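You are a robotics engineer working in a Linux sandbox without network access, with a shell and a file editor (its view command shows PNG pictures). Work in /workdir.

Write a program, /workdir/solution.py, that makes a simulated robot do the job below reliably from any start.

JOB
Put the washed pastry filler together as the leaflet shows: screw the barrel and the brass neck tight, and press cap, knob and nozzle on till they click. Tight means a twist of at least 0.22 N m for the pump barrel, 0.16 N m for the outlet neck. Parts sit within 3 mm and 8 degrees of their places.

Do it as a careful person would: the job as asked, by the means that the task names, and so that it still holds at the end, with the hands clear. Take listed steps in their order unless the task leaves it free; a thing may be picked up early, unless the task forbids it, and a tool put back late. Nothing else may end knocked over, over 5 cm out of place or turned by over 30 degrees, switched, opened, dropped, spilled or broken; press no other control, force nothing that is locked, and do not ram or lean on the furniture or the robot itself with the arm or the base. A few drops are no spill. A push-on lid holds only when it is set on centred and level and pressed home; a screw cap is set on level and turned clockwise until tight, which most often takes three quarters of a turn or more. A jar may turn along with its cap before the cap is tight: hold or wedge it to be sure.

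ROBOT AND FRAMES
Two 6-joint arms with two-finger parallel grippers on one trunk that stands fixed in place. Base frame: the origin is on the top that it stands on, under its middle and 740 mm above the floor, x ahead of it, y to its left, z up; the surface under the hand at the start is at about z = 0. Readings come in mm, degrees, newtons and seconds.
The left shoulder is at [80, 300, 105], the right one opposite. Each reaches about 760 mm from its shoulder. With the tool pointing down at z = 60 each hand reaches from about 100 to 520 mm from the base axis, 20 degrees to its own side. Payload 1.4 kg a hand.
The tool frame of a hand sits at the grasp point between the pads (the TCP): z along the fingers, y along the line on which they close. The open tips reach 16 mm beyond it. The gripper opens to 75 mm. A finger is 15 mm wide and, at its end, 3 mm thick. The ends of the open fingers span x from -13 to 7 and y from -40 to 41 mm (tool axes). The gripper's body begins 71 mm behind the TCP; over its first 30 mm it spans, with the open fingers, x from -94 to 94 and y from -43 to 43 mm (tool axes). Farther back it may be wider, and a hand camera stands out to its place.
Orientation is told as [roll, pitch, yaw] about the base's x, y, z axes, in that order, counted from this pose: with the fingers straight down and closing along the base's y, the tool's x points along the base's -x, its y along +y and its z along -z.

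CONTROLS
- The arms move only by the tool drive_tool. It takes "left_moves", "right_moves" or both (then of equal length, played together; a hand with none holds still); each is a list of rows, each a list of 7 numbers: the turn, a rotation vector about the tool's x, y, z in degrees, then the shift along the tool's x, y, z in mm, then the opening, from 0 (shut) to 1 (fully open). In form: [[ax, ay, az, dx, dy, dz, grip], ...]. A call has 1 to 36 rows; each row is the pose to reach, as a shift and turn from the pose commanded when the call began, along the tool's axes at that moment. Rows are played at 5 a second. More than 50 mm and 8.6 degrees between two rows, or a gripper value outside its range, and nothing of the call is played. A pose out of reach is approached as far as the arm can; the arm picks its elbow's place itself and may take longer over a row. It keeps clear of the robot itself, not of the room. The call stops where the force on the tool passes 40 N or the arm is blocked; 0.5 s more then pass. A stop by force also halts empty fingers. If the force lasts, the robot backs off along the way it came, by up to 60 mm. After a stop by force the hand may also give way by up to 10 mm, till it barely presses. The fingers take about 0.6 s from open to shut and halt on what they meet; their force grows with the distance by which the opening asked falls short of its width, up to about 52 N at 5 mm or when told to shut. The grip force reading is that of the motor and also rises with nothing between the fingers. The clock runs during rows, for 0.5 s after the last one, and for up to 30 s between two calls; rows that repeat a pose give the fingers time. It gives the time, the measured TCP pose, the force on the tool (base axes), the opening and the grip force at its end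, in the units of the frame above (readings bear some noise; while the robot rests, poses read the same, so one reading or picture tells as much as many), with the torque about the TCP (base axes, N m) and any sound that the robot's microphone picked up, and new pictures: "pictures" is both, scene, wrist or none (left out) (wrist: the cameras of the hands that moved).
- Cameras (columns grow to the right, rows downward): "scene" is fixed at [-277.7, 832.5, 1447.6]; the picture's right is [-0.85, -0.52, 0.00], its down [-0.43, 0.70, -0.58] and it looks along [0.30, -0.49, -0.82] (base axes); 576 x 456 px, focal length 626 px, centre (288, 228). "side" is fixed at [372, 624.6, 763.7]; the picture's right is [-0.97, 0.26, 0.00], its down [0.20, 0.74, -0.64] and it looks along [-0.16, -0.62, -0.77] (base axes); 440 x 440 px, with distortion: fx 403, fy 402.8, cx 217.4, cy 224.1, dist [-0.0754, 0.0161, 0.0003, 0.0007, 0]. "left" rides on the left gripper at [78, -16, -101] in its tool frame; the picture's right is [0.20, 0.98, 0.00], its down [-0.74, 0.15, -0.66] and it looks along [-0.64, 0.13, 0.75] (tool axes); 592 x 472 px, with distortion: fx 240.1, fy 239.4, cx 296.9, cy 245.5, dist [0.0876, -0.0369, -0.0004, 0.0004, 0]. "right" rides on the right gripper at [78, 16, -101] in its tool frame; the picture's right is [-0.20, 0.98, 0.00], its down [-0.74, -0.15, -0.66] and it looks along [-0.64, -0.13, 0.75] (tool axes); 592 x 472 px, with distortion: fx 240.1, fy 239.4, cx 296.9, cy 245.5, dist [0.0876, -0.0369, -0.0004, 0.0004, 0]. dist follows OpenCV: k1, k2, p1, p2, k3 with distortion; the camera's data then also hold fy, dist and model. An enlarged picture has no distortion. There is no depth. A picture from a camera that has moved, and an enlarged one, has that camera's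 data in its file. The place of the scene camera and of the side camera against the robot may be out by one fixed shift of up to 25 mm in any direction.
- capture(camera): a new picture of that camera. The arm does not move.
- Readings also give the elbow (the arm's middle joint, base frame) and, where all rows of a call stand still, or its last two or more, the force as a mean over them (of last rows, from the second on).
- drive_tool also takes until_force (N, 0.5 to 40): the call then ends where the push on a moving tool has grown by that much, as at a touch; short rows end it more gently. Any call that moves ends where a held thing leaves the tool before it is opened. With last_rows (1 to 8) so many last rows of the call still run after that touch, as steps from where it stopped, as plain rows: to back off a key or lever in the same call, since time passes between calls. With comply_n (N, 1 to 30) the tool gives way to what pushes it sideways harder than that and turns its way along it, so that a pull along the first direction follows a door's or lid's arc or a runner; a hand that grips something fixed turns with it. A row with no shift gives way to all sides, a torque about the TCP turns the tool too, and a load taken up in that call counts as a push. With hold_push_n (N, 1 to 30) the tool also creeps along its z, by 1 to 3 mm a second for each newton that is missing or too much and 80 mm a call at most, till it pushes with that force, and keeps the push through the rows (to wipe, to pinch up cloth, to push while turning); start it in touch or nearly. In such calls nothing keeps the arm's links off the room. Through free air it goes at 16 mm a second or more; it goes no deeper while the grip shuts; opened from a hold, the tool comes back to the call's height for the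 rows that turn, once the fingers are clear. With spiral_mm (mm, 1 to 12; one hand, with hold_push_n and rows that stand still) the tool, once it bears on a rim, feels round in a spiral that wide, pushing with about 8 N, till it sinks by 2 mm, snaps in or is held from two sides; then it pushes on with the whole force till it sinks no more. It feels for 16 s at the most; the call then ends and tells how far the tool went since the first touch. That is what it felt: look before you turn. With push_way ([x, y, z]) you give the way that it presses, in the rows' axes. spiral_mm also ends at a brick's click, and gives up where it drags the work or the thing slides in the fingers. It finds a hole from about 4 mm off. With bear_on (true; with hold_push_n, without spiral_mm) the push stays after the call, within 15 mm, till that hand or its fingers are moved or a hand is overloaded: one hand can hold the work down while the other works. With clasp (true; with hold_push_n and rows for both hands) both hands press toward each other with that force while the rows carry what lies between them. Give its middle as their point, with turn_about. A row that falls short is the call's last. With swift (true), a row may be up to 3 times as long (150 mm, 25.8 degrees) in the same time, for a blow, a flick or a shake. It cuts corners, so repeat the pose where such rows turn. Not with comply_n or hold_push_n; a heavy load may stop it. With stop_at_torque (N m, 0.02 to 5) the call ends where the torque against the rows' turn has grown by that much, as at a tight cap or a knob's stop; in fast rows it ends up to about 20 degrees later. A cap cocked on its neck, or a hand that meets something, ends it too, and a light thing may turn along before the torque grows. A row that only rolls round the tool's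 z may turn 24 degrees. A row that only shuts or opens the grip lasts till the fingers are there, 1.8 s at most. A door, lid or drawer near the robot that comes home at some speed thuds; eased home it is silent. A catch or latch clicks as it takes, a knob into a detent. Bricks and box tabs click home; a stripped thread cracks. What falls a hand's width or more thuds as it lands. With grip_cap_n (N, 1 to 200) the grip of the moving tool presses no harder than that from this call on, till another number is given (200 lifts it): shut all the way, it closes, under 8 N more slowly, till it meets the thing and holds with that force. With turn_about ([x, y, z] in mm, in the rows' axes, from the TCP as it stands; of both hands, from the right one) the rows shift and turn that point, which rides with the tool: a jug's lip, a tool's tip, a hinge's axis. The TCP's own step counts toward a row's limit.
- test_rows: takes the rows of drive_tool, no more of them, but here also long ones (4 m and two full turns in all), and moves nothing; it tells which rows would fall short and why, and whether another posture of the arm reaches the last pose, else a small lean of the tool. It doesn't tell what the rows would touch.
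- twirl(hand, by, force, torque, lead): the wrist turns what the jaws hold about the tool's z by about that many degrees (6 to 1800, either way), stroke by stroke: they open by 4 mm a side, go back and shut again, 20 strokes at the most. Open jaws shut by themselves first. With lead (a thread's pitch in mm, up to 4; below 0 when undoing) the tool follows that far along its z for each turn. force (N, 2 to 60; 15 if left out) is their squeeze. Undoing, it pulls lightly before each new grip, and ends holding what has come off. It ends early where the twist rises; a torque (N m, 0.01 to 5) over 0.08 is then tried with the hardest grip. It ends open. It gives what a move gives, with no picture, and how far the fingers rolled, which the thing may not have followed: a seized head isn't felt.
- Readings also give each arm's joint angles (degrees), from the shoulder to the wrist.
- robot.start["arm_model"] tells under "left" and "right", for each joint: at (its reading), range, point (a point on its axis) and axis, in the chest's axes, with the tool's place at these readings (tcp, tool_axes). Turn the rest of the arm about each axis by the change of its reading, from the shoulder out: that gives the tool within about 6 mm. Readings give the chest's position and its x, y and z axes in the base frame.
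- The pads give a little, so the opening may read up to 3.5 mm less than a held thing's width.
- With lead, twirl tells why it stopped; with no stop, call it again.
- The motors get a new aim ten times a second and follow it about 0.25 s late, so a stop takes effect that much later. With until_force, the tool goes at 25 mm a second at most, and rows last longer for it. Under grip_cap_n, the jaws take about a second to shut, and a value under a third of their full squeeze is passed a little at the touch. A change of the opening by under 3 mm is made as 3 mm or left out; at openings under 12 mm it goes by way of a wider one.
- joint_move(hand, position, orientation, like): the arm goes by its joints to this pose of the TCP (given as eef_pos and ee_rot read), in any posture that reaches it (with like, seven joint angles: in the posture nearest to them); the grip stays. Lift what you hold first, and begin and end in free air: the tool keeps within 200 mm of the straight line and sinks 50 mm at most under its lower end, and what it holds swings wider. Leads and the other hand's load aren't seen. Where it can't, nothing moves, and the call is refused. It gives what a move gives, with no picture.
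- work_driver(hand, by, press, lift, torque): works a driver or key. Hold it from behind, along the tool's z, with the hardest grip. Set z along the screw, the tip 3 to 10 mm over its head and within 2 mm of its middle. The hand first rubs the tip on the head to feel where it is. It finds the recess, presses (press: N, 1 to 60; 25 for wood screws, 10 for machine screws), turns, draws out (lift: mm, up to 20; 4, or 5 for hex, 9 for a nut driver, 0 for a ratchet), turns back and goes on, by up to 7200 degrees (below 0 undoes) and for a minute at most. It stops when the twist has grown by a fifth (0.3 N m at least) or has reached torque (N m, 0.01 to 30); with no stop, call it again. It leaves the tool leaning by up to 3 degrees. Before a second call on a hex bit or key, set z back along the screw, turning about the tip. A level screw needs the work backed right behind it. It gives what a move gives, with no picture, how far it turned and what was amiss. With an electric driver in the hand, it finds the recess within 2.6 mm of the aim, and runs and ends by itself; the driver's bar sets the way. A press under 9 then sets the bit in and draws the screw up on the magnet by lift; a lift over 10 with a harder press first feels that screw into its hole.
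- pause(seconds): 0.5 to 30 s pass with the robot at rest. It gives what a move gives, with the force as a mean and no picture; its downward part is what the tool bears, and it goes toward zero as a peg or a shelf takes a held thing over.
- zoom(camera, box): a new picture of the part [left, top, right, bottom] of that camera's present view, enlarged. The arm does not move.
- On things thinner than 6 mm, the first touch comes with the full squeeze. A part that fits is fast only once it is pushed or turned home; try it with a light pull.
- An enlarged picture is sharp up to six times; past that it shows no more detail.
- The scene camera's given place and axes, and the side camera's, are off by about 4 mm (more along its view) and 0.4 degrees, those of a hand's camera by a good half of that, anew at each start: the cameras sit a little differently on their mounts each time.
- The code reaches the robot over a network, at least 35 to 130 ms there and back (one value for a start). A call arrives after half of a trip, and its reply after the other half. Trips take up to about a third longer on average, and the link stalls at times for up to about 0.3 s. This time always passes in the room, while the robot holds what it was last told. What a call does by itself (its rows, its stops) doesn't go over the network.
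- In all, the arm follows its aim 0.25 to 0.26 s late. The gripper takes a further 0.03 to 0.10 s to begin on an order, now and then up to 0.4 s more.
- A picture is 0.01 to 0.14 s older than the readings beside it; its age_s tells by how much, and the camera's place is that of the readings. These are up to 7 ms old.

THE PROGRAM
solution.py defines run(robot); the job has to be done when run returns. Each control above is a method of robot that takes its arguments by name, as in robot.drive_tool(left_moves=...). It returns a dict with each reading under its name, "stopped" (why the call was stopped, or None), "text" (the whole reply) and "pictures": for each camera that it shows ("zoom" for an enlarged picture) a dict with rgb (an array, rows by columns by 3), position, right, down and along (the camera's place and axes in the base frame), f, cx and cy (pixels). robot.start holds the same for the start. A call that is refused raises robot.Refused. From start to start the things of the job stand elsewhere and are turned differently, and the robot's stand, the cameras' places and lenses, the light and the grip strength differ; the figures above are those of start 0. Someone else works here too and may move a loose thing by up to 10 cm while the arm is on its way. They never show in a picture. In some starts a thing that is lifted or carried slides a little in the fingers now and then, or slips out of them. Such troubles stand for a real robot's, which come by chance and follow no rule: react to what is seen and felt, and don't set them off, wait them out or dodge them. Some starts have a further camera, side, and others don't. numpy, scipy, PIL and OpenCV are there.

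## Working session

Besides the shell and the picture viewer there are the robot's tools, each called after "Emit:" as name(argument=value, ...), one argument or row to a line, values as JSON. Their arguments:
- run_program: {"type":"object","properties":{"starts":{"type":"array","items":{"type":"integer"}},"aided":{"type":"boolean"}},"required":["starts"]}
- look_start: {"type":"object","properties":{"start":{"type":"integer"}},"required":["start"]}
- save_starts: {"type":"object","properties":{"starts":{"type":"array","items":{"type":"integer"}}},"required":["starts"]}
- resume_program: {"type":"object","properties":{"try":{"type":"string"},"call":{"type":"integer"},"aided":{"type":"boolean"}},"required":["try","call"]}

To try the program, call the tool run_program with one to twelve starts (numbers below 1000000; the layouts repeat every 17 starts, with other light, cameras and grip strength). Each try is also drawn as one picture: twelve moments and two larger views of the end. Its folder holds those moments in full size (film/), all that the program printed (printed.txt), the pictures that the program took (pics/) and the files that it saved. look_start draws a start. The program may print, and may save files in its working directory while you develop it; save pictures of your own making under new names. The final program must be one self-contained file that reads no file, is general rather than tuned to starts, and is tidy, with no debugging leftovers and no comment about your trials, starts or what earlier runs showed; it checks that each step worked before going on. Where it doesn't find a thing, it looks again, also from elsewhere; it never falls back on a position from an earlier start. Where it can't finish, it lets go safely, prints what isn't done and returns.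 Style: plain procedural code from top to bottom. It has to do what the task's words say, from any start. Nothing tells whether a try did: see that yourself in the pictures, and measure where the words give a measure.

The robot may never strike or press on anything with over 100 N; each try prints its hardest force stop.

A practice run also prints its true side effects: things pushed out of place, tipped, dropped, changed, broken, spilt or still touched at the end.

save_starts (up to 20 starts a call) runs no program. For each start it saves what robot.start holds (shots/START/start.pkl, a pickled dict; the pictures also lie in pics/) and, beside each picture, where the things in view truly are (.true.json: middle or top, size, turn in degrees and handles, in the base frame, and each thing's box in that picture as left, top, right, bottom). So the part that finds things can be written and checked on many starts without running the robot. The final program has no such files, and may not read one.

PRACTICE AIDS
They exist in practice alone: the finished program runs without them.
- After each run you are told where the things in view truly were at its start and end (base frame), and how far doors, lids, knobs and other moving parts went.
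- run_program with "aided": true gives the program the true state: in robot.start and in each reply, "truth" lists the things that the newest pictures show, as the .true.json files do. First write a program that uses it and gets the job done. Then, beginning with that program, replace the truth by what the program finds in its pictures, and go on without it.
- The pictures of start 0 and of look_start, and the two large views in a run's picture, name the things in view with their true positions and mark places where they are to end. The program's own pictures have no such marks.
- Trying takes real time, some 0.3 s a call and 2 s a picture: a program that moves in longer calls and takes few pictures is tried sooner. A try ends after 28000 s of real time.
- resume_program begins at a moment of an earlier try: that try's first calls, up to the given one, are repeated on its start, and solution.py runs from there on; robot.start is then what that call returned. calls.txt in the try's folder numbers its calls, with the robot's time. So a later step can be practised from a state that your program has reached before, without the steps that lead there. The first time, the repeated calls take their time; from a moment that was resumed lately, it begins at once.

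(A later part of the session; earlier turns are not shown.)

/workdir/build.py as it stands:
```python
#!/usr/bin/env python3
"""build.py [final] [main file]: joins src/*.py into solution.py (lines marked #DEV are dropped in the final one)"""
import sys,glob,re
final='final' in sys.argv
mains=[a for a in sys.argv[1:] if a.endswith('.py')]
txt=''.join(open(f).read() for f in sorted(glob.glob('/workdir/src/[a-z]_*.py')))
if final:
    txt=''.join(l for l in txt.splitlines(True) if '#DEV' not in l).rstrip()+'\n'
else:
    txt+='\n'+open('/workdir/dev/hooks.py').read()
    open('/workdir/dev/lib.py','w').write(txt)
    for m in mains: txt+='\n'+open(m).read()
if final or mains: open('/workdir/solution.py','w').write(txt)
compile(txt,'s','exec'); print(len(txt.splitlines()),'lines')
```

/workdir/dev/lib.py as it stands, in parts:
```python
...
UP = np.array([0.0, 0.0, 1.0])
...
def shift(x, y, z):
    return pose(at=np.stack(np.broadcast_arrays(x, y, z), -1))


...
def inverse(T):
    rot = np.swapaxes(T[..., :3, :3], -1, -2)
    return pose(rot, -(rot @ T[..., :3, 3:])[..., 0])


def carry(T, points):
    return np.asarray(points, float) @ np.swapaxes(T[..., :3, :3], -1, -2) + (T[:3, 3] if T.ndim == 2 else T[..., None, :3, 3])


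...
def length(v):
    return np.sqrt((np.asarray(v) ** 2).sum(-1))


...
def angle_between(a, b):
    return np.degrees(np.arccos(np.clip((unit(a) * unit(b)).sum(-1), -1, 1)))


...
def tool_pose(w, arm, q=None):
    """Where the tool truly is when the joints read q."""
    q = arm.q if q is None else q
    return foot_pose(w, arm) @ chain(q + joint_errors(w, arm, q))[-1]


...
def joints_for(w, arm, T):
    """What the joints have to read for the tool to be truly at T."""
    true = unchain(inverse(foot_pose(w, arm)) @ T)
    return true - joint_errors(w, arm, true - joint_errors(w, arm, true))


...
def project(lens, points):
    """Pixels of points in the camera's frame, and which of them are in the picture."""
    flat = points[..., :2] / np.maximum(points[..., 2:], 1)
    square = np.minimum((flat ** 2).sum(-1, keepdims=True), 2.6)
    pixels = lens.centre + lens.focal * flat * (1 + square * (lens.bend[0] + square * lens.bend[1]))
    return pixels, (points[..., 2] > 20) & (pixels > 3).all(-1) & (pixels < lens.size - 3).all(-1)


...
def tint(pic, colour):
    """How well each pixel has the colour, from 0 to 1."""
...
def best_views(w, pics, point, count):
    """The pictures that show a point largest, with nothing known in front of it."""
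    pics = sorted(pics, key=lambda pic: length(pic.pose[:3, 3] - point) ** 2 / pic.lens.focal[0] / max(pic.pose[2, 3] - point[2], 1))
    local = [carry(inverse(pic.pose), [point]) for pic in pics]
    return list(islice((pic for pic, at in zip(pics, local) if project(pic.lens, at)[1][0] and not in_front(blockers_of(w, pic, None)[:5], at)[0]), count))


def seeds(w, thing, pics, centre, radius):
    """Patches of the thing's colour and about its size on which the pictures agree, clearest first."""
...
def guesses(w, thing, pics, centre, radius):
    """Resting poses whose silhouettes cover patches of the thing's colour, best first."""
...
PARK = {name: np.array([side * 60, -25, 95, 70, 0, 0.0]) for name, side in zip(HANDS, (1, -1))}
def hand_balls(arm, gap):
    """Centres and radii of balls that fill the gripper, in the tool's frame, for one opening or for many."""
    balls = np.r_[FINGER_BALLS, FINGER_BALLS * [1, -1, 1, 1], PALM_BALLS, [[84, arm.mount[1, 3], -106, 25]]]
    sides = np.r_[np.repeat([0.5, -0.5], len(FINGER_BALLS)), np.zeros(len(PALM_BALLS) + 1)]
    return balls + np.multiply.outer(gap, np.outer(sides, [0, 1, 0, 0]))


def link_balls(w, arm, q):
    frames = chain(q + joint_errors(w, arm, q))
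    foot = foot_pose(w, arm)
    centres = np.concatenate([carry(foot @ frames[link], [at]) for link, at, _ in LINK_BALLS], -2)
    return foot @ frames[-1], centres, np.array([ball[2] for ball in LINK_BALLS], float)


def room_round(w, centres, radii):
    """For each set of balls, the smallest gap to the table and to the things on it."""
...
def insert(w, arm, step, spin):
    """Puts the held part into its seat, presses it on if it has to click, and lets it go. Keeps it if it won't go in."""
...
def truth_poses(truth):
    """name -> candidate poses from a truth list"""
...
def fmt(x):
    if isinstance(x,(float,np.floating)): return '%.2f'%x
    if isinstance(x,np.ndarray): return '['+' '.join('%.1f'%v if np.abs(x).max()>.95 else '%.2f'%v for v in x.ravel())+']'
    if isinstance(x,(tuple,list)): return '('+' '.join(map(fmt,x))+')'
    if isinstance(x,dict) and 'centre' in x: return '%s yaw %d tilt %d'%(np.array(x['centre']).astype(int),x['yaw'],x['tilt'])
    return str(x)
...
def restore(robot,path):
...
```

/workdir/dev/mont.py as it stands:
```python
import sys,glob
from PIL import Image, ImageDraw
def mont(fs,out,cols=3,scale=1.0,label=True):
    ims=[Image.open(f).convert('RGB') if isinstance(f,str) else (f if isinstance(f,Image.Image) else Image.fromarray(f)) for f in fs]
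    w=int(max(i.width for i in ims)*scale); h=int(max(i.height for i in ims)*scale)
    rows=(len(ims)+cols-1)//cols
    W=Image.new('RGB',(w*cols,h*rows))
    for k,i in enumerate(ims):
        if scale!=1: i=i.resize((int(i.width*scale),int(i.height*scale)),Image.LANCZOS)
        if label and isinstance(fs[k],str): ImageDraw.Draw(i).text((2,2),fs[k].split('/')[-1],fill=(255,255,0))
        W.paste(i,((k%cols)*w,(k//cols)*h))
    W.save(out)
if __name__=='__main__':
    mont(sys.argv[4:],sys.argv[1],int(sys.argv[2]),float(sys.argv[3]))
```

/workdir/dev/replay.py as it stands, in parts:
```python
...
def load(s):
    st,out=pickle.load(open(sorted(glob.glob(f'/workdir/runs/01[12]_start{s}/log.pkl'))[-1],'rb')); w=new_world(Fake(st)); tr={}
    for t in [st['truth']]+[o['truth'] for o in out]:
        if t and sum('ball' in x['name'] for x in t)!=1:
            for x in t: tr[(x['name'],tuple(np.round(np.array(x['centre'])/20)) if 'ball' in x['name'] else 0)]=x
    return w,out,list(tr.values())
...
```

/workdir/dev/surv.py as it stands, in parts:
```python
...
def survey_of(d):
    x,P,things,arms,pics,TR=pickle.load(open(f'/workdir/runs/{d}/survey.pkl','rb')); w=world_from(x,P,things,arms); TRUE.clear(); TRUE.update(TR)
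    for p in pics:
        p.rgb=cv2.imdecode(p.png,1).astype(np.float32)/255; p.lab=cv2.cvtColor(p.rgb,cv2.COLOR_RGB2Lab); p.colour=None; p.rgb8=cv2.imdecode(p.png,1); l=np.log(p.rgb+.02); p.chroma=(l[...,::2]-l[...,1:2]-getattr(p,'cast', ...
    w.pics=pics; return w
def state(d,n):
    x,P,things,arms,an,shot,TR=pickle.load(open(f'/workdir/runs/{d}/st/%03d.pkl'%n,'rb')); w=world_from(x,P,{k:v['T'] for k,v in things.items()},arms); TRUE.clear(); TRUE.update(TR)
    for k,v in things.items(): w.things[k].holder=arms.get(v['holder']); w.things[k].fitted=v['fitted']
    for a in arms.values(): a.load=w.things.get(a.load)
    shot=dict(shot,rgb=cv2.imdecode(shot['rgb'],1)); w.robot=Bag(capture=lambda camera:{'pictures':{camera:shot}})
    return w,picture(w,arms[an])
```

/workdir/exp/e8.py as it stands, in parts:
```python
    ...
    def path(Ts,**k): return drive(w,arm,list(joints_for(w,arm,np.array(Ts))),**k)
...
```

```bash
cd /workdir; export OMP_NUM_THREADS=1; cat > /tmp/a4.py <<'E'
import sys,re,glob; sys.path.insert(0,'/workdir/dev')
from lib import *
for run,n,name in (('024_start17',326,'neck'),('024_start19',138,'cage'),('024_start22',580,'piston'),('024_start26',240,'barrel'),('024_start31',656,'knob')):
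    w=restore(None,'/workdir/runs/%s/cp/%04d.pkl'%(run,n))
    Q={int(l.split()[0]):np.array(l.split()[2:],float) for l in open('/workdir/runs/%s/q.txt'%run)}
    ks=[k for k in Q if k<=n][-2:]
    for a,o in zip(w.arms.values(),(0,10)):
        if length(a.q-PARK[a.name])>10:
            print(run,name,a.name,[tool_pose(w,a,np.r_[Q[k][o:o+2],Q[k][o+3:o+5],Q[k][o+5]-90,Q[k][o+6]])[:3,3].round() for k in ks])
    for f in sorted(glob.glob('/workdir/runs/%s/st/*.pkl'%run)):
        k=int(f[-7:-4])
        if n-3<k<n+45:
            TR=pickle.load(open(f,'rb'))[-1]; print('   ',k,fmt(TR[name]),end=';')
    print()
    print([l.strip() for l in open('/workdir/runs/%s/calls.txt'%run)][n-4:n+2])
E
python3 /tmp/a4.py | cut -c1-900
```

```text
024_start17 neck right [array([ 216., -132.,   26.]), array([ 222., -127.,   66.])]
    328 [ 237 -123   15] yaw 68 tilt 90;    330 [ 237 -123   15] yaw 68 tilt 90;    333 [ 237 -123   15] yaw 68 tilt 90;    336 [ 237 -123   15] yaw 68 tilt 90;    342 [ 236 -123   58] yaw 68 tilt 90;    344 [198  22  59] yaw -3 tilt 91;    354 [195  23  15] yaw 0 tilt 90;    356 [195  23  15] yaw 0 tilt 90;    360 [195  23  15] yaw 0 tilt 90;    364 [195  23  15] yaw 0 tilt 90;    369 [194  21  55] yaw 1 tilt 89;
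['323 611.1 s drive_tool', '324 612.1 s drive_tool', '325 613.5 s drive_tool', '326 615.3 s drive_tool', '327 617.0 s drive_tool', '328 617.1 s zoom']
024_start19 cage left [array([164., 321.,  66.]), array([253., 572., 112.])]
    137 [151 271  55] yaw 98 tilt 98;    140 [159 -66  10] yaw 50 tilt 103;    142 [159 -66  10] yaw 50 tilt 103;    144 [159 -66  10] yaw 50 tilt 103;    146 [159 -66  10] yaw 50 tilt 103;    148 [159 -66  10] yaw 50 tilt 103;    151 [159 -66  10] yaw 50 tilt 103;    153 [159 -66  10] yaw 50 tilt 103;    156 [159 -66  10] yaw 50 tilt 103;    161 [159 -66  10] yaw 50 tilt 103;    166 [160 -64  55] yaw 49 tilt 102;    168 [184 -77  55] yaw 4 tilt 99;    174 [186 -79  10] yaw 4 tilt 103;    176 [186 -79  10] yaw 4 tilt 103;    180 [186 -79  10] yaw 4 tilt 103;
['135 230.7 s drive_tool', '136 232.4 s drive_tool', '137 232.5 s zoom', '138 236.3 s drive_tool', '139 238.1 s drive_tool', '140 238.2 s zoom']
024_start22 piston left [array([336., 392., 225.]), array([175., 492., 178.])]
    578 [347 201 171] yaw -115 tilt 4;    582 [66 51 10] yaw -158 tilt 95;    584 [66 51 10] yaw -158 tilt 95;    586 [66 51 10] yaw -157 tilt 95;    588 [66 51 10] yaw -156 tilt 95;    590 [66 51 10] yaw -155 tilt 95;    592 [66 51 10] yaw -155 tilt 95;    594 [66 51 10] yaw -155 tilt 95;    596 [66 51 10] yaw -155 tilt 95;    598 [66 51 10] yaw -155 tilt 95;    600 [66 51 10] yaw -155 tilt 95;    602 [66 51 10] yaw -155 tilt 95;    604 [66 51 10] yaw -155 tilt 95;    606 [66 51 10] yaw -155 tilt 95;    608 [66 51 10] yaw -155 tilt 95;    610 [66 51 10] yaw -155 tilt 95;    613 [66 51 10] yaw -155 tilt 95;    615 [66 51 10] yaw -155 tilt 95;    617 [66 51 10] yaw -155 tilt 95;
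['577 984.0 s drive_tool', '578 984.1 s zoom', '579 985.6 s drive_tool', '580 987.7 s drive_tool', '581 991.3 s drive_tool', '582 991.4 s zoom']
024_start26 barrel right [array([ 469., -292.,   79.]), array([ 446., -207.,  115.])]
    239 [ 451 -314   71] yaw 167 tilt 89;    242 [ 731 -254   19] yaw 0 tilt 90;    244 [ 731 -254   19] yaw 0 tilt 90;    246 [ 731 -254   19] yaw 0 tilt 90;    248 [ 731 -254   19] yaw 0 tilt 90;    250 [ 731 -254   19] yaw 0 tilt 90;    253 [ 731 -254   19] yaw 0 tilt 90;    255 [ 731 -254   19] yaw 0 tilt 90;    257 [ 731 -254   19] yaw 0 tilt 90;    259 [ 731 -254   19] yaw 0 tilt 90;    261 [ 731 -254   19] yaw 0 tilt 90;    263 [ 731 -254   19] yaw 0 tilt 90;    265 [ 731 -254   19] yaw 0 tilt 90;    267 [ 731 -254   19] yaw 0 tilt 90;    270 [ 731 -254   19] yaw 0 tilt 90;    272 [ 731 -254   19] yaw 0 tilt 90;    274 [ 731 -254   19] yaw 0 tilt 90;    276 [ 731 -254   19] yaw 0 tilt 90;    278 [ 731 -254   19] yaw 0 tilt 90;    280 [ 731 -254   19] yaw 0 tilt 90;    282 [ 731 -254   19] yaw 0 tilt 90;
['237 376.6 s drive_tool', '238 378.4 s drive_tool', '239 378.6 s zoom', '240 381.0 s drive_tool', '241 383.3 s drive_tool', '242 383.4 s zoom']
024_start31 knob right [array([ 414., -354.,   65.]), array([ 389., -236.,  134.])]
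    655 [ 407 -352   61] yaw 137 tilt 90;    658 [ 407 -277   16] yaw 96 tilt 90;    660 [ 407 -277   16] yaw 96 tilt 90;    663 [ 407 -277   16] yaw 96 tilt 90;    668 [ 407 -277   16] yaw 96 tilt 90;    675 [ 407 -277   16] yaw 96 tilt 90;    677 [ 407 -277   16] yaw 96 tilt 90;    680 [ 407 -277   16] yaw 96 tilt 90;    686 [ 407 -277   16] yaw 96 tilt 90;    693 [ 415 -274   63] yaw 115 tilt 92;    697 [ 381 -109  177] yaw 140 tilt 0;    699 [ 383 -108  170] yaw 140 tilt 1;
['653 1156.9 s drive_tool', '654 1158.7 s drive_tool', '655 1158.7 s zoom', '656 1161.3 s drive_tool', '657 1163.4 s drive_tool', '658 1163.5 s zoom']
```

View /workdir/runs/024_start26/film.png

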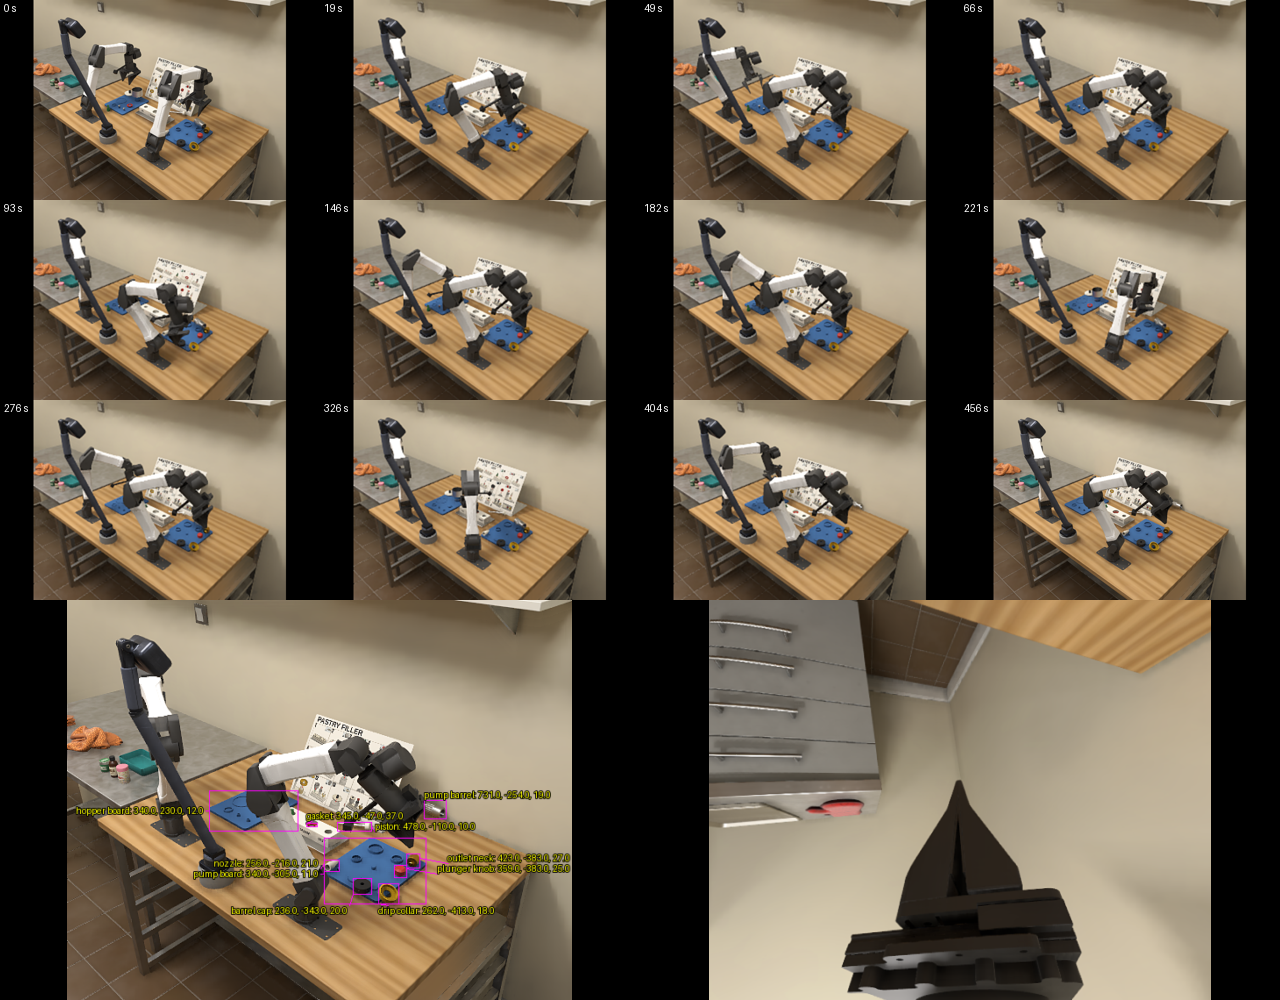

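```bash
cd /workdir; export OMP_NUM_THREADS=1; python3 build.py >/dev/null; cat dev/resurvey.py; cat > /tmp/a5.py <<'E'
import sys; sys.path.insert(0,'/workdir/dev')
from surv import *
w=survey_of('024_start33'); print(fmt(TRUE['ball']),fmt(TRUE['ball 2']),fmt(TRUE['hopper board']))
B=truth_poses([TRUE['base']])['base'][0]; M=w.base.T@inverse(B)
t=w.things['ball']
ims=[]
for n in ('ball','ball 2'):
    p=carry(M,TRUE[n]['centre'])
    for pic in best_views(w,w.pics,p,4):
        u,v=project(pic.lens,carry(inverse(pic.pose),p))[0].astype(int)
        pad=lambda a:np.pad(a,[(40,40),(40,40)]+[(0,0)]*(a.ndim-2))[v:v+80,u:u+80]
        a=pad(pic.rgb8)[...,::-1]; b=(pad(tint(pic,'grey'))*255).astype(np.uint8)
        ims.append(cv2.resize(np.vstack([a,np.dstack([b]*3)]),None,fx=2,fy=2)); print(n,pic.chroma[v,u],pic.lab[v,u],pic.cast)
cv2.imwrite('/tmp/m.png',np.hstack(ims))
s=seeds(w,t,w.pics,w.base.T[:2,3],600); print(len(s),[(i,x.round()) for i,x in enumerate(s) if min(length(x[:2]-carry(M,TRUE[n]['centre'])[:2]) for n in ('ball','ball 2'))<20])
for sc,T in guesses(w,t,w.pics,w.base.T[:2,3],600)[:14]: print(round(sc,2),carry(inverse(M)@T,t.body.middle).round())
E
python3 /tmp/a5.py
```

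```text
import sys; sys.path.insert(0,'/workdir/dev')
from surv import *
for d in sys.argv[1:]:
    w=survey_of(d); t0=time.time(); leaflet=w.things['leaflet']; guess=leaflet.T; out=[]
    if not best_of(w, leaflet, [guess @ shift(x, 0, 0) for x in (0, -45, 45, -90, 90)], w.pics, [18, 12, 0.1, 0.05, 0.05, 2], 0.3): put(w, leaflet, guess, [0] * 6)
    for n in NAMES[5:]:
        t=w.things[n]; s=find(w,t,w.pics,w.base.T[:2,3],600,0.3); e=true_error(w,t)
        if e:
            v=np.array(e[1:e.index(']')].split(),float); a,b=map(float,e.split()[-1].split('/')); bad=length(v)>9 or (abs(a-b)>20 and t.kind!='ball')
        out.append('%s %.2f%s'%(n[:4],s,' !!'+str(e) if not e or bad else ''))
    print(d,'%.0fs'%(time.time()-t0),*out,flush=True)
[264  32  27] yaw -91 tilt 0 [265  82  27] yaw -91 tilt 0 [351 101  12] yaw -91 tilt 0
ball [ 0.04 -0.08] [43.25  0.14  7.62] [ 0.01 -0.04]
ball [ 0.03 -0.11] [46.28  0.61 12.02] [ 0.06 -0.07]
ball [ 0.07 -0.04] [76.12 -0.89  5.92] [-0.05 -0.02]
ball [ 0.06 -0.03] [93.51 -1.05  5.06] [-0.05 -0.02]
ball 2 [ 0.05 -0.08] [45.34  0.36  8.27] [ 0.01 -0.04]
ball 2 [-0.01 -0.04] [43.99 -0.11  6.89] [ 0.06 -0.07]
ball 2 [ 0.08 -0.05] [68.48 -0.53  6.17] [-0.05 -0.02]
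ball 2 [ 0.07 -0.04] [77.29 -0.53  6.03] [-0.05 -0.02]
94 [(0, array([262.,  84.,  27.])), (1, array([262.,  35.,  27.])), (33, array([269.,  32.,  12.])), (38, array([273.,  84.,  12.]))]
0.42 [ 472. -443.   19.]
0.31 [ 467. -445.   19.]
0.3 [ 503. -383.    7.]
0.3 [ 149. -482.    7.]
0.28 [ 430. -458.   19.]
0.28 [ 503. -365.    7.]
0.27 [ 434. -469.   19.]
0.25 [ 504. -346.    7.]
0.24 [260.  87.  19.]
0.23 [259.  35.  19.]
0.23 [ 149. -479.    7.]
0.23 [ 390. -468.   19.]
0.22 [ 390. -468.   19.]
0.22 [ 501. -368.    7.]
```

View /tmp/m.png

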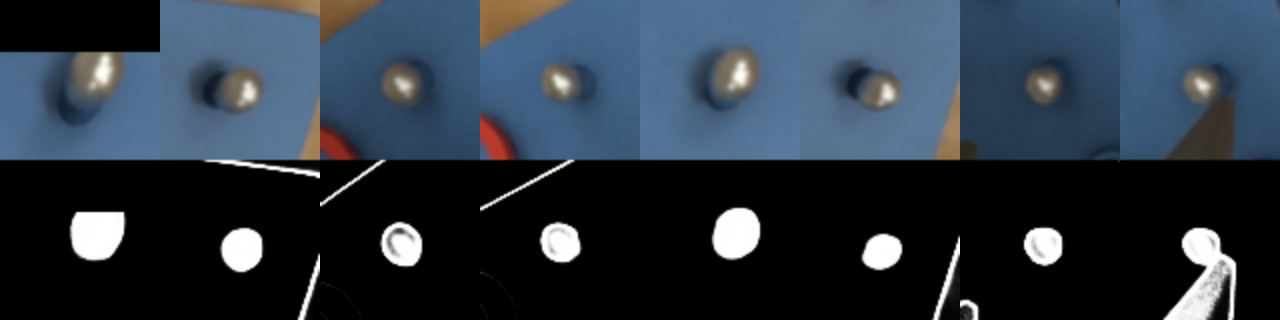

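```bash
cd /workdir; awk -F'[][|]' '$2>=129 && $2<=139 || $2>=165 && $2<=188 || $2>=232 && $2<=265' runs/024_start21/log.txt | cut -c1-170; sed -n '/^17[0-5] /p;/^18[3-7] /p' runs/024_start21/q.txt | cut -d' ' -f1,3-12; ls runs/024_start21/ov | awk -F_ '$1>128' | tr '\n' ' '
```

```text
[129|467] inspect cage 0 0.69 [-1.  -0.3 -1. ] tilt 98/98
[129|477] plan cage left lean 90 G [11.0 0.0 10.0] first 11.13 last inf onward 47.79 48
[132|499]   see cage (0.64 1 0.54 [0.50 -0.29 0.89 0.20 -0.39 -0.68]) 1 [-1.4 -1.   0.3] tilt 98/98
[133|500]    reach [-2.3 1.2 2.0]
[134|501]    reach [-2.3 1.2 2.0]
[135|502]    reach [-2.3 1.2 2.0]
[136|503]    reach [-2.3 1.2 2.0]
[138|506] == CP 138 cage 
[165|601] inspect cage 0 0.69 [ 0.   1.4 -1.3] tilt 99/98
[165|609] plan cage left lean 51 G [11.4 0.0 42.5] first 34.75 last 12.91 onward 12.91 8
[168|623]   see cage (0.76 1 1.44 [2.0 -0.0 -0.5 -0.9 -2.6 -0.3]) 1 [0.5 0.7 0.1] tilt 97/98
[169|625]    reach [1.0 -3.6 3.7]
[170|626]    reach [-0.13 -0.58 0.69]
[171|629]    reach [-1.4 1.3 -0.3]
[172|630]    reach [-0.60 0.35 -0.86]
[173|631]   see cage (0.73 0.87 0.65 [-0.23 0.41 -0.09 0.02 0.19 0.20]) 1 [0.6 0.6 0.2] tilt 97/98
[174|634] STOP drive_tool stopped in row 3 (left hand): the force on the tool changed by as much as was asked; the commanded pose now li
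[175|636] == CP 175 cage 
[179|646] inspect cage 0 0.74 [ 1.6 -0.2 -1.9] tilt 97/98
[179|647] plan cage left lean 58 G [12.6 0.0 47.1] first 30.88 last 13.57 onward 13.57 0
[182|654]   see cage (0.72 1 0.49 [1.3 0.1 0.6 0.1 -0.5 -0.5]) 0 [ 1.6 -0.4  0.5] tilt 97/98
[183|656]    reach [0.1 -1.2 0.7]
[184|658]    reach [-0.7 0.3 1.1]
[185|660]   see cage (0.72 0.80 0.43 [0.21 -0.04 0.49 -0.07 0.07 0.24]) 0 [ 1.4 -0.4  0.4] tilt 97/98
[186|663] STOP drive_tool stopped in row 3 (left hand): the force on the tool changed by as much as was asked; the commanded pose now li
[187|665] == CP 187 cage 
[235|886]   see cage (0.73 1 2.03 [1.5 -0.9 -1.1 -1.4 -3.1 -0.3]) 0 [ 0.3 -0.1  0.5] tilt 97/98
[236|888]    reach [-0.5 -4.4 2.1]
[237|890]    reach [-0.34 -0.84 -0.74]
[238|893]    reach [-1.3 1.0 -0.0]
[239|894]    reach [-0.7 0.7 -1.8]
[240|895]   see cage (0.70 0.70 0.65 [0.29 0.91 0.06 0.19 -0.10 0.19]) 0 [ 0.2 -0.3  0.6] tilt 97/98
[241|898]    reach [-1.5 1.8 3.4]
[242|900]    reach [-2.2 0.0 2.6]
[243|902]    reach [-1.6 -1.2 2.5]
[244|903]    reach [-2.8 -2.4 2.2]
[245|906] == CP 245 cage 
[250|926] inspect cage 0 0.64 [ 0.2 -0.9  1.8] tilt 98/103
[250|938] plan cage left lean 51 G [11.4 0.0 42.5] first 82.93 last 12.91 onward 12.91 48
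[254|963]   see cage (0.38 1 10.35 [4.9 -1.0 1.5 -1.6 -6.7 3.3]) 1 [-0.4 -2.2 -0.1] tilt 92/103
[255|965]    reach [-1.3 -1.7 -0.2]
[256|968]    reach [-3.5 1.7 0.1]
[257|969]    reach [-2.7 0.9 -1.3]
[258|971]    reach [-1.7 0.2 -0.4]
[259|972]    reach [1.0 -1.4 0.9]
[260|973]   see cage (0.31 0.86 5.28 [-1.4 1.5 -1.3 -0.1 0.3 0.8]) 0 [-0.3 -2.3  0.2] tilt 92/103
[261|977]    reach [-4.5 1.0 3.0]
[262|978]    reach [-4.0 0.5 2.0]
[263|980]    reach [-3.2 -0.2 2.5]
[264|982]    reach [-3.0 -0.3 2.3]
[265|985] == CP 265 cage 
170 47.6 -9.9 0.0 136.2 21.7 46.9 -23.1 -1.9 2.0 -0.1
171 47.8 -7.1 0.0 140.1 15.7 47.2 -23.3 1.1 1.1 2.3
172 47.9 -7.1 0.0 140.2 15.1 47.5 -23.3 -0.3 1.1 0.7
174 47.7 -5.6 0.0 142.0 9.7 44.4 -22.7 -0.9 0.7 -1.6
175 47.8 -10.3 0.0 135.7 23.1 47.3 -23.4 3.8 -1.5 0.6
183 50.9 -3.9 0.0 127.6 32.1 50.3 -27.6 -1.2 0.2 0.6
184 50.9 -2.0 0.0 131.9 25.9 50.3 -27.6 0.4 0.8 2.3
186 50.5 -1.1 0.0 133.4 23.6 48.6 -27.3 0.4 3.7 1.8
187 51.2 -4.3 0.0 127.6 32.8 51.3 -27.9 0.3 0.2 -2.3
129_cage_i0.jpg 129_cage_i1.jpg 132_cage.jpg 143_cage_i0.jpg 143_cage_i1.jpg 146_cage.jpg 149_cage.jpg 153_cage.jpg 155_cage.jpg 165_cage_i0.jpg 165_cage_i1.jpg 168_cage.jpg 173_cage.jpg 179_cage_i0.jpg 179_cage_i1.jpg 182_cage.jpg 185_cage.jpg 191_cage_i0.jpg 191_cage_i1.jpg 194_cage.jpg 197_cage.jpg 203_cage_i0.jpg 203_cage_i1.jpg 206_cage.jpg 209_cage.jpg 216_cage_i0.jpg 216_cage_i1.jpg 220_cage.jpg 224_cage.jpg 231_cage_i0.jpg 231_cage_i1.jpg 235_cage.jpg 240_cage.jpg 250_cage_i0.jpg 250_cage_i1.jpg 254_cage.jpg 260_cage.jpg 271_cage_i0.jpg 271_cage_i1.jpg 275_cage.jpg 281_cage.jpg 
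```

```bash
cd /workdir; export OMP_NUM_THREADS=1; cat > /tmp/a6.py <<'E'
import sys; sys.path.insert(0,'/workdir/dev')
from surv import *
for n,nn in ((173,174),(185,186),(240,244)):
    w,pic=state('024_start21',n); arm=pic.arm; t=w.things['cage']
    Q={int(l.split()[0]):np.array(l.split()[2:],float) for l in open('/workdir/runs/024_start21/q.txt')}
    print(arm.q.round(1),Q[n-1][:7],Q[nn][:7])
    T=shift(0,0,-20)@tool_pose(w,arm); b=hand_balls(arm,arm.gap); c=carry(T,b[:,:3]); g=room_round(w,c[None],b[:,3])[0]
    print(arm.gap,T[:3,3].round(),'tilt',angle_between(-T[:3,2],UP),'y axis',T[:3,1].round(2),'x',T[:3,0].round(2))
    for i in np.argsort(g)[:4]: print('  ',b[i].round(),c[i].round(),g[i].round(1))
    for i in np.argsort(g+99*(b[:,2]>-40))[:4]: print('  body',b[i].round(),c[i].round(),g[i].round(1))
    _,l,r=link_balls(w,arm,joints_for(w,arm,T[None])); print(room_round(w,l,r).round(),l[0].round()[-3:])
E
python3 /tmp/a6.py; python3 dev/mont.py /tmp/m.png 2 1.0 runs/024_start21/ov/{173,185}_cage.jpg; ls runs/024_start21/film
```

```text
[-47.9  -7.1 140.3  14.9  42.6  23.3] [ 47.9  -7.1   0.  140.2  15.1  47.5 -23.3] [ 47.7  -5.6   0.  142.    9.7  44.4 -22.7]
11.4 [174.  39.  17.] tilt 49.77576749450205 y axis [ 0.93 -0.04 -0.37] x [-0.24  0.7  -0.67]
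   [ 5.  7. 14.  2.] [176.  33.   2.] 0.2
   [ 2.  7. 14.  2.] [176.  30.   4.] 2.4
   [ 5.  8. 10.  2.] [177.  36.   5.] 2.8
   [ 4.  8. -1.  3.] [181.  43.  12.] 3.4
  body [  84.  -16. -106.   25.] [169. 174.  36.] 10.6
  body [  50.    0. -112.   22.] [194. 154.  56.] 22.5
  body [ -4.  17. -48.  11.] [204.  70.  45.] 32.7
  body [ -4. -17. -48.  11.] [173.  71.  57.] 32.8
[[ 54.  54.  49.  59.  64. 175. 147. 114.]] [[208. 151. 220.]
 [257.  98. 189.]
 [232. 126. 154.]]
[-50.9  -2.1 131.9  25.9  39.6  27.6] [ 50.9  -2.    0.  131.9  25.9  50.3 -27.6] [ 50.5  -1.1   0.  133.4  23.6  48.6 -27.3]
11.4 [172.  35.  20.] tilt 44.135163976030526 y axis [ 0.93 -0.07 -0.37] x [-0.17  0.79 -0.59]
   [ 5.  7. 14.  2.] [173.  30.   4.] 2.4
   [ 5.  8. 10.  2.] [174.  32.   7.] 2.5
   [ 2.  7. 14.  2.] [173.  27.   6.] 2.5
   [5. 8. 5. 2.] [176.  35.  11.] 2.5
  body [  84.  -16. -106.   25.] [178. 167.  53.] 16.1
  body [ -5.  32. -72.  16.] [226.  72.  63.] 34.5
  body [  50.    0. -112.   22.] [201. 142.  71.] 37.4
  body [ -4.  17. -48.  11.] [204.  60.  51.] 38.4
[[ 54.  54.  49.  59.  64. 190. 153. 126.]] [[219. 120. 235.]
 [262.  69. 195.]
 [235. 101. 166.]]
[-54.6   1.  129.4  24.5  38.7  26.9] [ 54.6   1.    0.  129.4  24.6  51.3 -27. ] [ 54.7   3.6   0.  131.3  20.1  49.6 -26.5]
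11.4 [164.  17.  17.] tilt 43.735325184984816 y axis [ 0.92 -0.12 -0.37] x [-0.13  0.8  -0.59]
   [ 5.  7. 14.  2.] [165.  12.   1.] -0.5
   [ 2.  7. 14.  2.] [165.   9.   3.] 1.5
   [ 5.  8. 10.  2.] [167.  14.   4.] 2.5
   [-1.  7. 14.  2.] [166.   7.   5.] 3.5
  body [  84.  -16. -106.   25.] [177. 149.  51.] 25.6
  body [ -4. -17. -48.  11.] [166.  44.  61.] 36.0
  body [ -4.  17. -48.  11.] [197.  40.  48.] 36.1
  body [-25.  32. -72.  16.] [223.  36.  72.] 42.8
[[ 54.  54.  49.  59.  64. 188. 152. 123.]] [[215. 100. 233.]
 [255.  46. 194.]
 [230.  80. 163.]]
00_0s.png
01_25s.png
02_56s.png
03_75s.png
04_126s.png
05_157s.png
06_198s.png
07_253s.png
08_326s.png
09_381s.png
10_474s.png
11_570s.png
```

View /workdir/runs/024_start21/film.png

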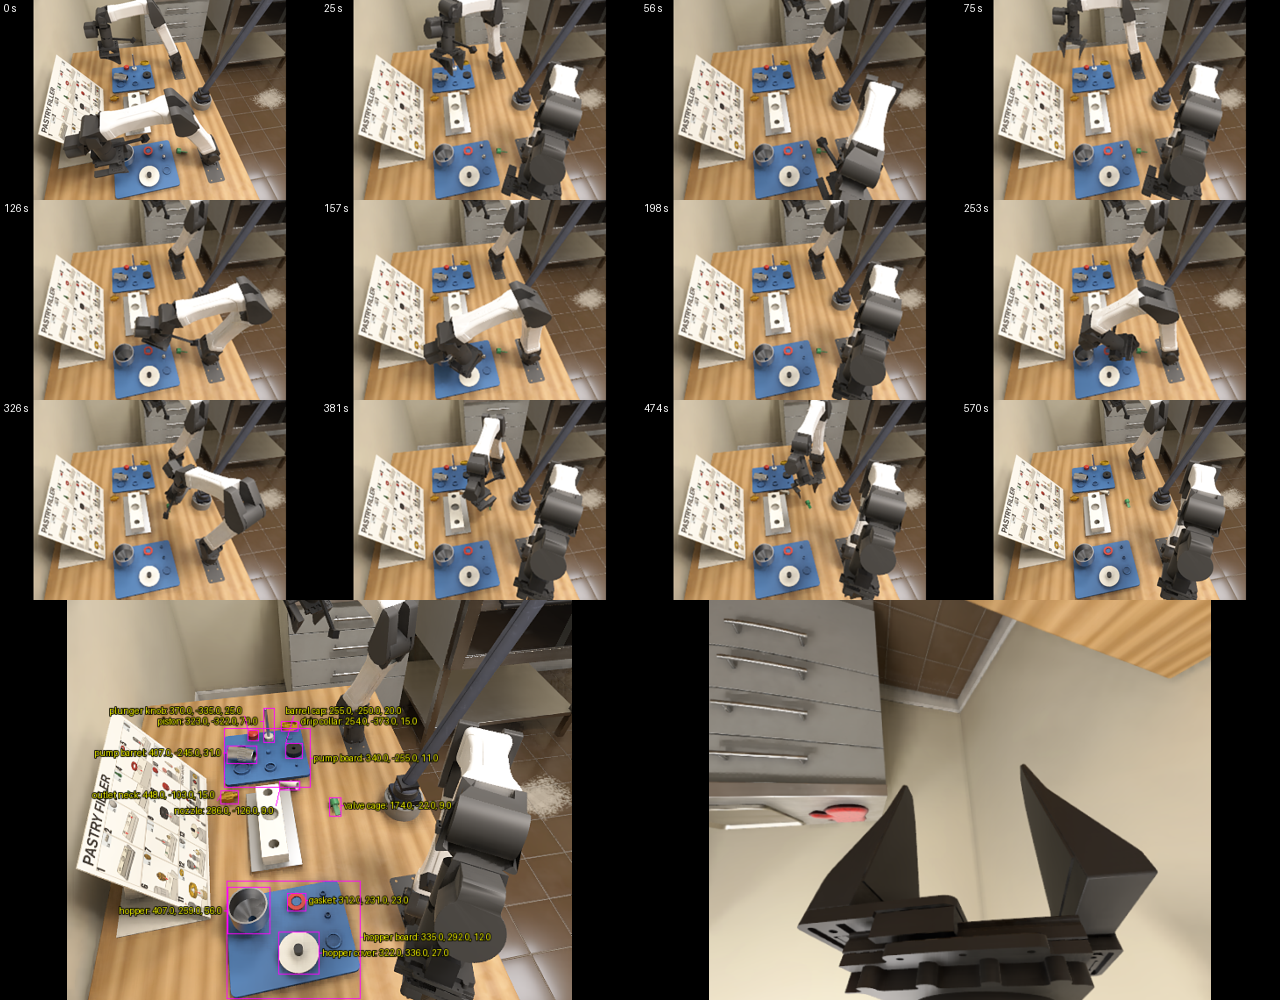

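View /tmp/m.png

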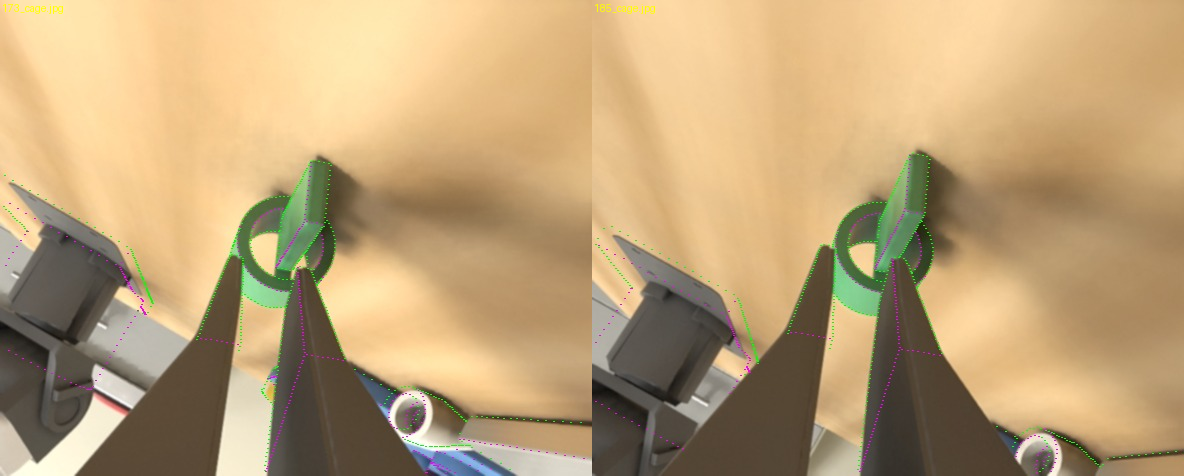

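```bash
cd /workdir; grep -v reach runs/024_start17/log.txt | awk '/CP .* knob/{f=1} /DONE knob/{f=0} f' | cut -c1-170; for r in 17 25 30 31; do echo; grep "plan\|SLIP\|LOOSE\|no route\|stroke" runs/024_start$r/log.txt | awk '{printf "%s %s %s %s;", $2,$3,$4,$6}'; done
```

```text
[531|2166] == CP 531 knob 
[536|2184] inspect knob 0 0.56 [ 0.7 -0.8  2.6] tilt 83/126
[536|2184] plan knob right lean 58 G [8.8 0.0 19.7] first 23.34 last 11.44 onward 11.44 0
[539|2191]   see knob (0.19 0.97 10.23 [-0.2 -4.0 -1.9 -1.1 -0.5 -0.0]) 1 [ 0.7 -0.8  2.6] tilt 83/126
[540|2192] == CP 540 knob 
[544|2203] inspect knob 0 0.56 [ 0.3  0.8 -1.1] tilt 80/126
[544|2207] plan knob right lean -114 G [-9.6 0.0 7.6] first 18.10 last inf onward 45.85 48
[547|2222]   see knob (0.35 1 5.70 [1.4 0.6 1.5 0.6 3.4 0.0]) 1 [-1.2 -0.1 -1.7] tilt 83/126
[551|2228]   see knob (0.34 1 3.66 [-0.13 -0.30 0.84 -0.15 -0.56 -0.03]) 1 [-1.6 -0.  -1.5] tilt 83/126
[554|2239]   close knob [0.75 -0.11 0.01 -0.19 0.18 0.52]
[555|2244]   gap 32.20 32.00
[557|2250]   see knob (0.38 0.90 4.27 [1.2 -0.3 3.7 0.2 -5.2 -0.2]) 2 [-5.4 -0.4 -1.3] tilt 78/125
[557|2251]   set down [130.0 -112.5 16.0] 0 45.66
[559|2259]   see knob (0.39 0.88 0.63 [0.36 -0.23 0.15 -0.32 -0.87 -0.05]) 1 [-4.6  0.1 -2.4] tilt 89/137
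[565|2275] == CP 565 knob 
[569|2285] inspect knob 0 0.73 [-0.1  0.1  0.1] tilt 180/180
[569|2289] plan knob left lean -150 G [-4.6 0.0 3.0] first 12.53 last inf onward 64.33 48
[573|2308]   see knob (0.88 1 0.68 [-0.3 -0.5 -1.2 -0.7 -0.5 -0.0]) 0 [-0.1  0.3  0.7] tilt 179/180
[576|2313]   see knob (0.83 1 0.99 [0.35 -0.46 0.27 0.06 -0.31 0.02]) 0 [0.2 0.2 0.6] tilt 179/180
[580|2320]   close knob [-0.3 -1.2 0.5 0.1 -0.2 -0.2]
[581|2322]   gap 30.70 32.00
[583|2326]   see knob (0.86 0.86 1.33 [1.6 -0.6 -0.0 -0.8 0.8 0.1]) 0 [ 0.8 -1.   2. ] tilt 179/180
[583|2327]   set down [190.0 32.5 18.0] 12 64.33
[585|2340]   see knob (0.70 0.87 0.12 [0.03 0.02 0.11 -0.27 -0.08 0.01]) 2 [0.1 0.4 0.9] tilt 103/103
[590|2357] == CP 590 knob 
[594|2367] inspect knob 0 0.78 [-0.3  0.1  0.7] tilt 90/90
[594|2368] plan knob right lean 44 G [4.1 0.0 18.7] first 10.26 last 9.57 onward 9.57 0
[598|2384]   see knob (0.55 1 1.49 [-0.4 -1.0 1.3 0.2 0.2 -0.0]) 2 [ 0.7 -0.9  0.9] tilt 90/90
[601|2389]   see knob (0.47 1 1.26 [0.29 0.07 0.16 0.23 0.31 0.01]) 2 [ 0.6 -0.8  0.6] tilt 90/90
[603|2393]   close knob [0.43 0.40 0.62 -0.22 -0.27 -0.32]
[604|2395]   gap 30.90 32.00
[606|2401]   see knob (0.63 0.83 0.64 [0.8 0.5 -0.2 1.3 -1.8 -0.1]) 2 [ 0.5 -0.  -0. ] tilt 89/90
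[609|2414]   see knob (0.81 0.84 0.30 [-0.01 0.11 0.31 0.43 0.00 -0.01]) 2 [-0.1  0.5 -0.2] tilt 0/2
[609|2414]   over seat [-0.51 0.26 0.63 0.06 0.13 0.18]
[612|2420]   see knob (0.79 0.83 0.16 [-0.04 0.07 0.20 0.27 0.02 -0.00]) 2 [0.1 0.8 0.5] tilt 0/2
[612|2420]   over seat [-0.2 0.1 -1.7 0.0 0.0 0.2]
[613|2422] == CP 613 knob held 75
[615|2429]   see knob (0.75 0.84 1.48 [-0.6 -0.1 0.5 -0.0 1.5 -0.0]) 2 [-0.4 -0.2  0.8] tilt 1/2
[615|2429]   depth 4.39 [-0.7 -1.2 1.8] [0.01 0.07 -0.17 0.17 0.06 -0.00]
[616|2434]   down 143.62 [0.3 -0.3 2.9]
[617|2439]   press 10 [-1.2 -4.1 6.5] [0.88 0.58 -0.39]
[618|2443]   press 18 [-0.9 -0.8 12.8] [1.4 0.1 -1.8]
[619|2446] HEARD snap
[619|2446]   press 25 [-2.8 -0.5 17.2] [1.3 0.1 -3.7]
[625|2468]   see knob (0.74 1 0.07 [0.05 0.01 -0.03 0.01 0.13 0.00]) 5 [ 0.4 -0.6  1.3] tilt 0/0
[625|2468]   true 142.61 [345   3 154] yaw 114 tilt 0 (142.00 167.00)

plan ball left 0;plan ball 2 lean;plan cage left 0;plan gasket left 10;stroke left 0.00 [0.7;plan barrel left 44;stroke left 10.00 [-0.0;plan neck left -129;plan neck right -90;SLIPPED   ;plan neck right 90;plan neck right 44;stroke right 20.00 [4.5;plan piston right -30;plan cap right 20;stroke left 20.00 [-0.0;plan knob right 58;plan knob right -114;plan knob left -150;plan knob right 44;plan nozzle right -122;plan nozzle left 58;plan collar right 10;plan collar right 0;plan collar right 20;plan hopper left -30;plan cover left -10;
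plan ball left 0;plan ball 2 lean;plan cage left -10;plan cage left 0;plan gasket left 0;stroke right 0.00 [0.5;plan barrel right -90;plan barrel left 44;stroke right 10.00 [1.5;plan neck right 51;stroke right 20.00 [4.5;plan piston right -30;plan cap right 20;plan knob right -150;plan knob left 44;plan nozzle right -90;plan nozzle left 58;plan collar right 10;plan collar right 20;plan collar right 0;plan hopper left -30;plan cover left -20;
plan ball right 0;plan ball 2 lean;plan cage left -20;plan cage left -30;plan gasket right -10;stroke right 0.00 [1.0;plan barrel right 51;plan barrel right 58;stroke right 10.00 [0.8;plan neck right 66;plan neck right -58;plan neck right -58;plan neck right 44;stroke right 10.00 [0.7;plan piston right -51;plan cap right -20;plan knob right -20;plan nozzle right -129;plan nozzle right 58;plan collar right 20;plan hopper left -30;plan cover right -20;
plan ball right 0;plan ball left 0;plan ball 2 lean;plan cage right 10;plan gasket right -10;stroke right 0.00 [1.0;plan barrel right -122;plan barrel right -58;stroke right 10.00 [0.8;plan neck right 90;plan neck right -58;stroke right 10.00 [0.7;stroke right 10.00 [0.7;plan piston right -44;plan piston right -51;plan cap right 20;plan knob right 44;SLIPPED   ;plan knob right 58;plan knob right 51;plan nozzle right -122;plan nozzle right 58;plan nozzle right 58;plan collar right 20;plan hopper left -30;plan hopper left -20;plan hopper left -37;plan hopper left -10;plan cover right -20;
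```

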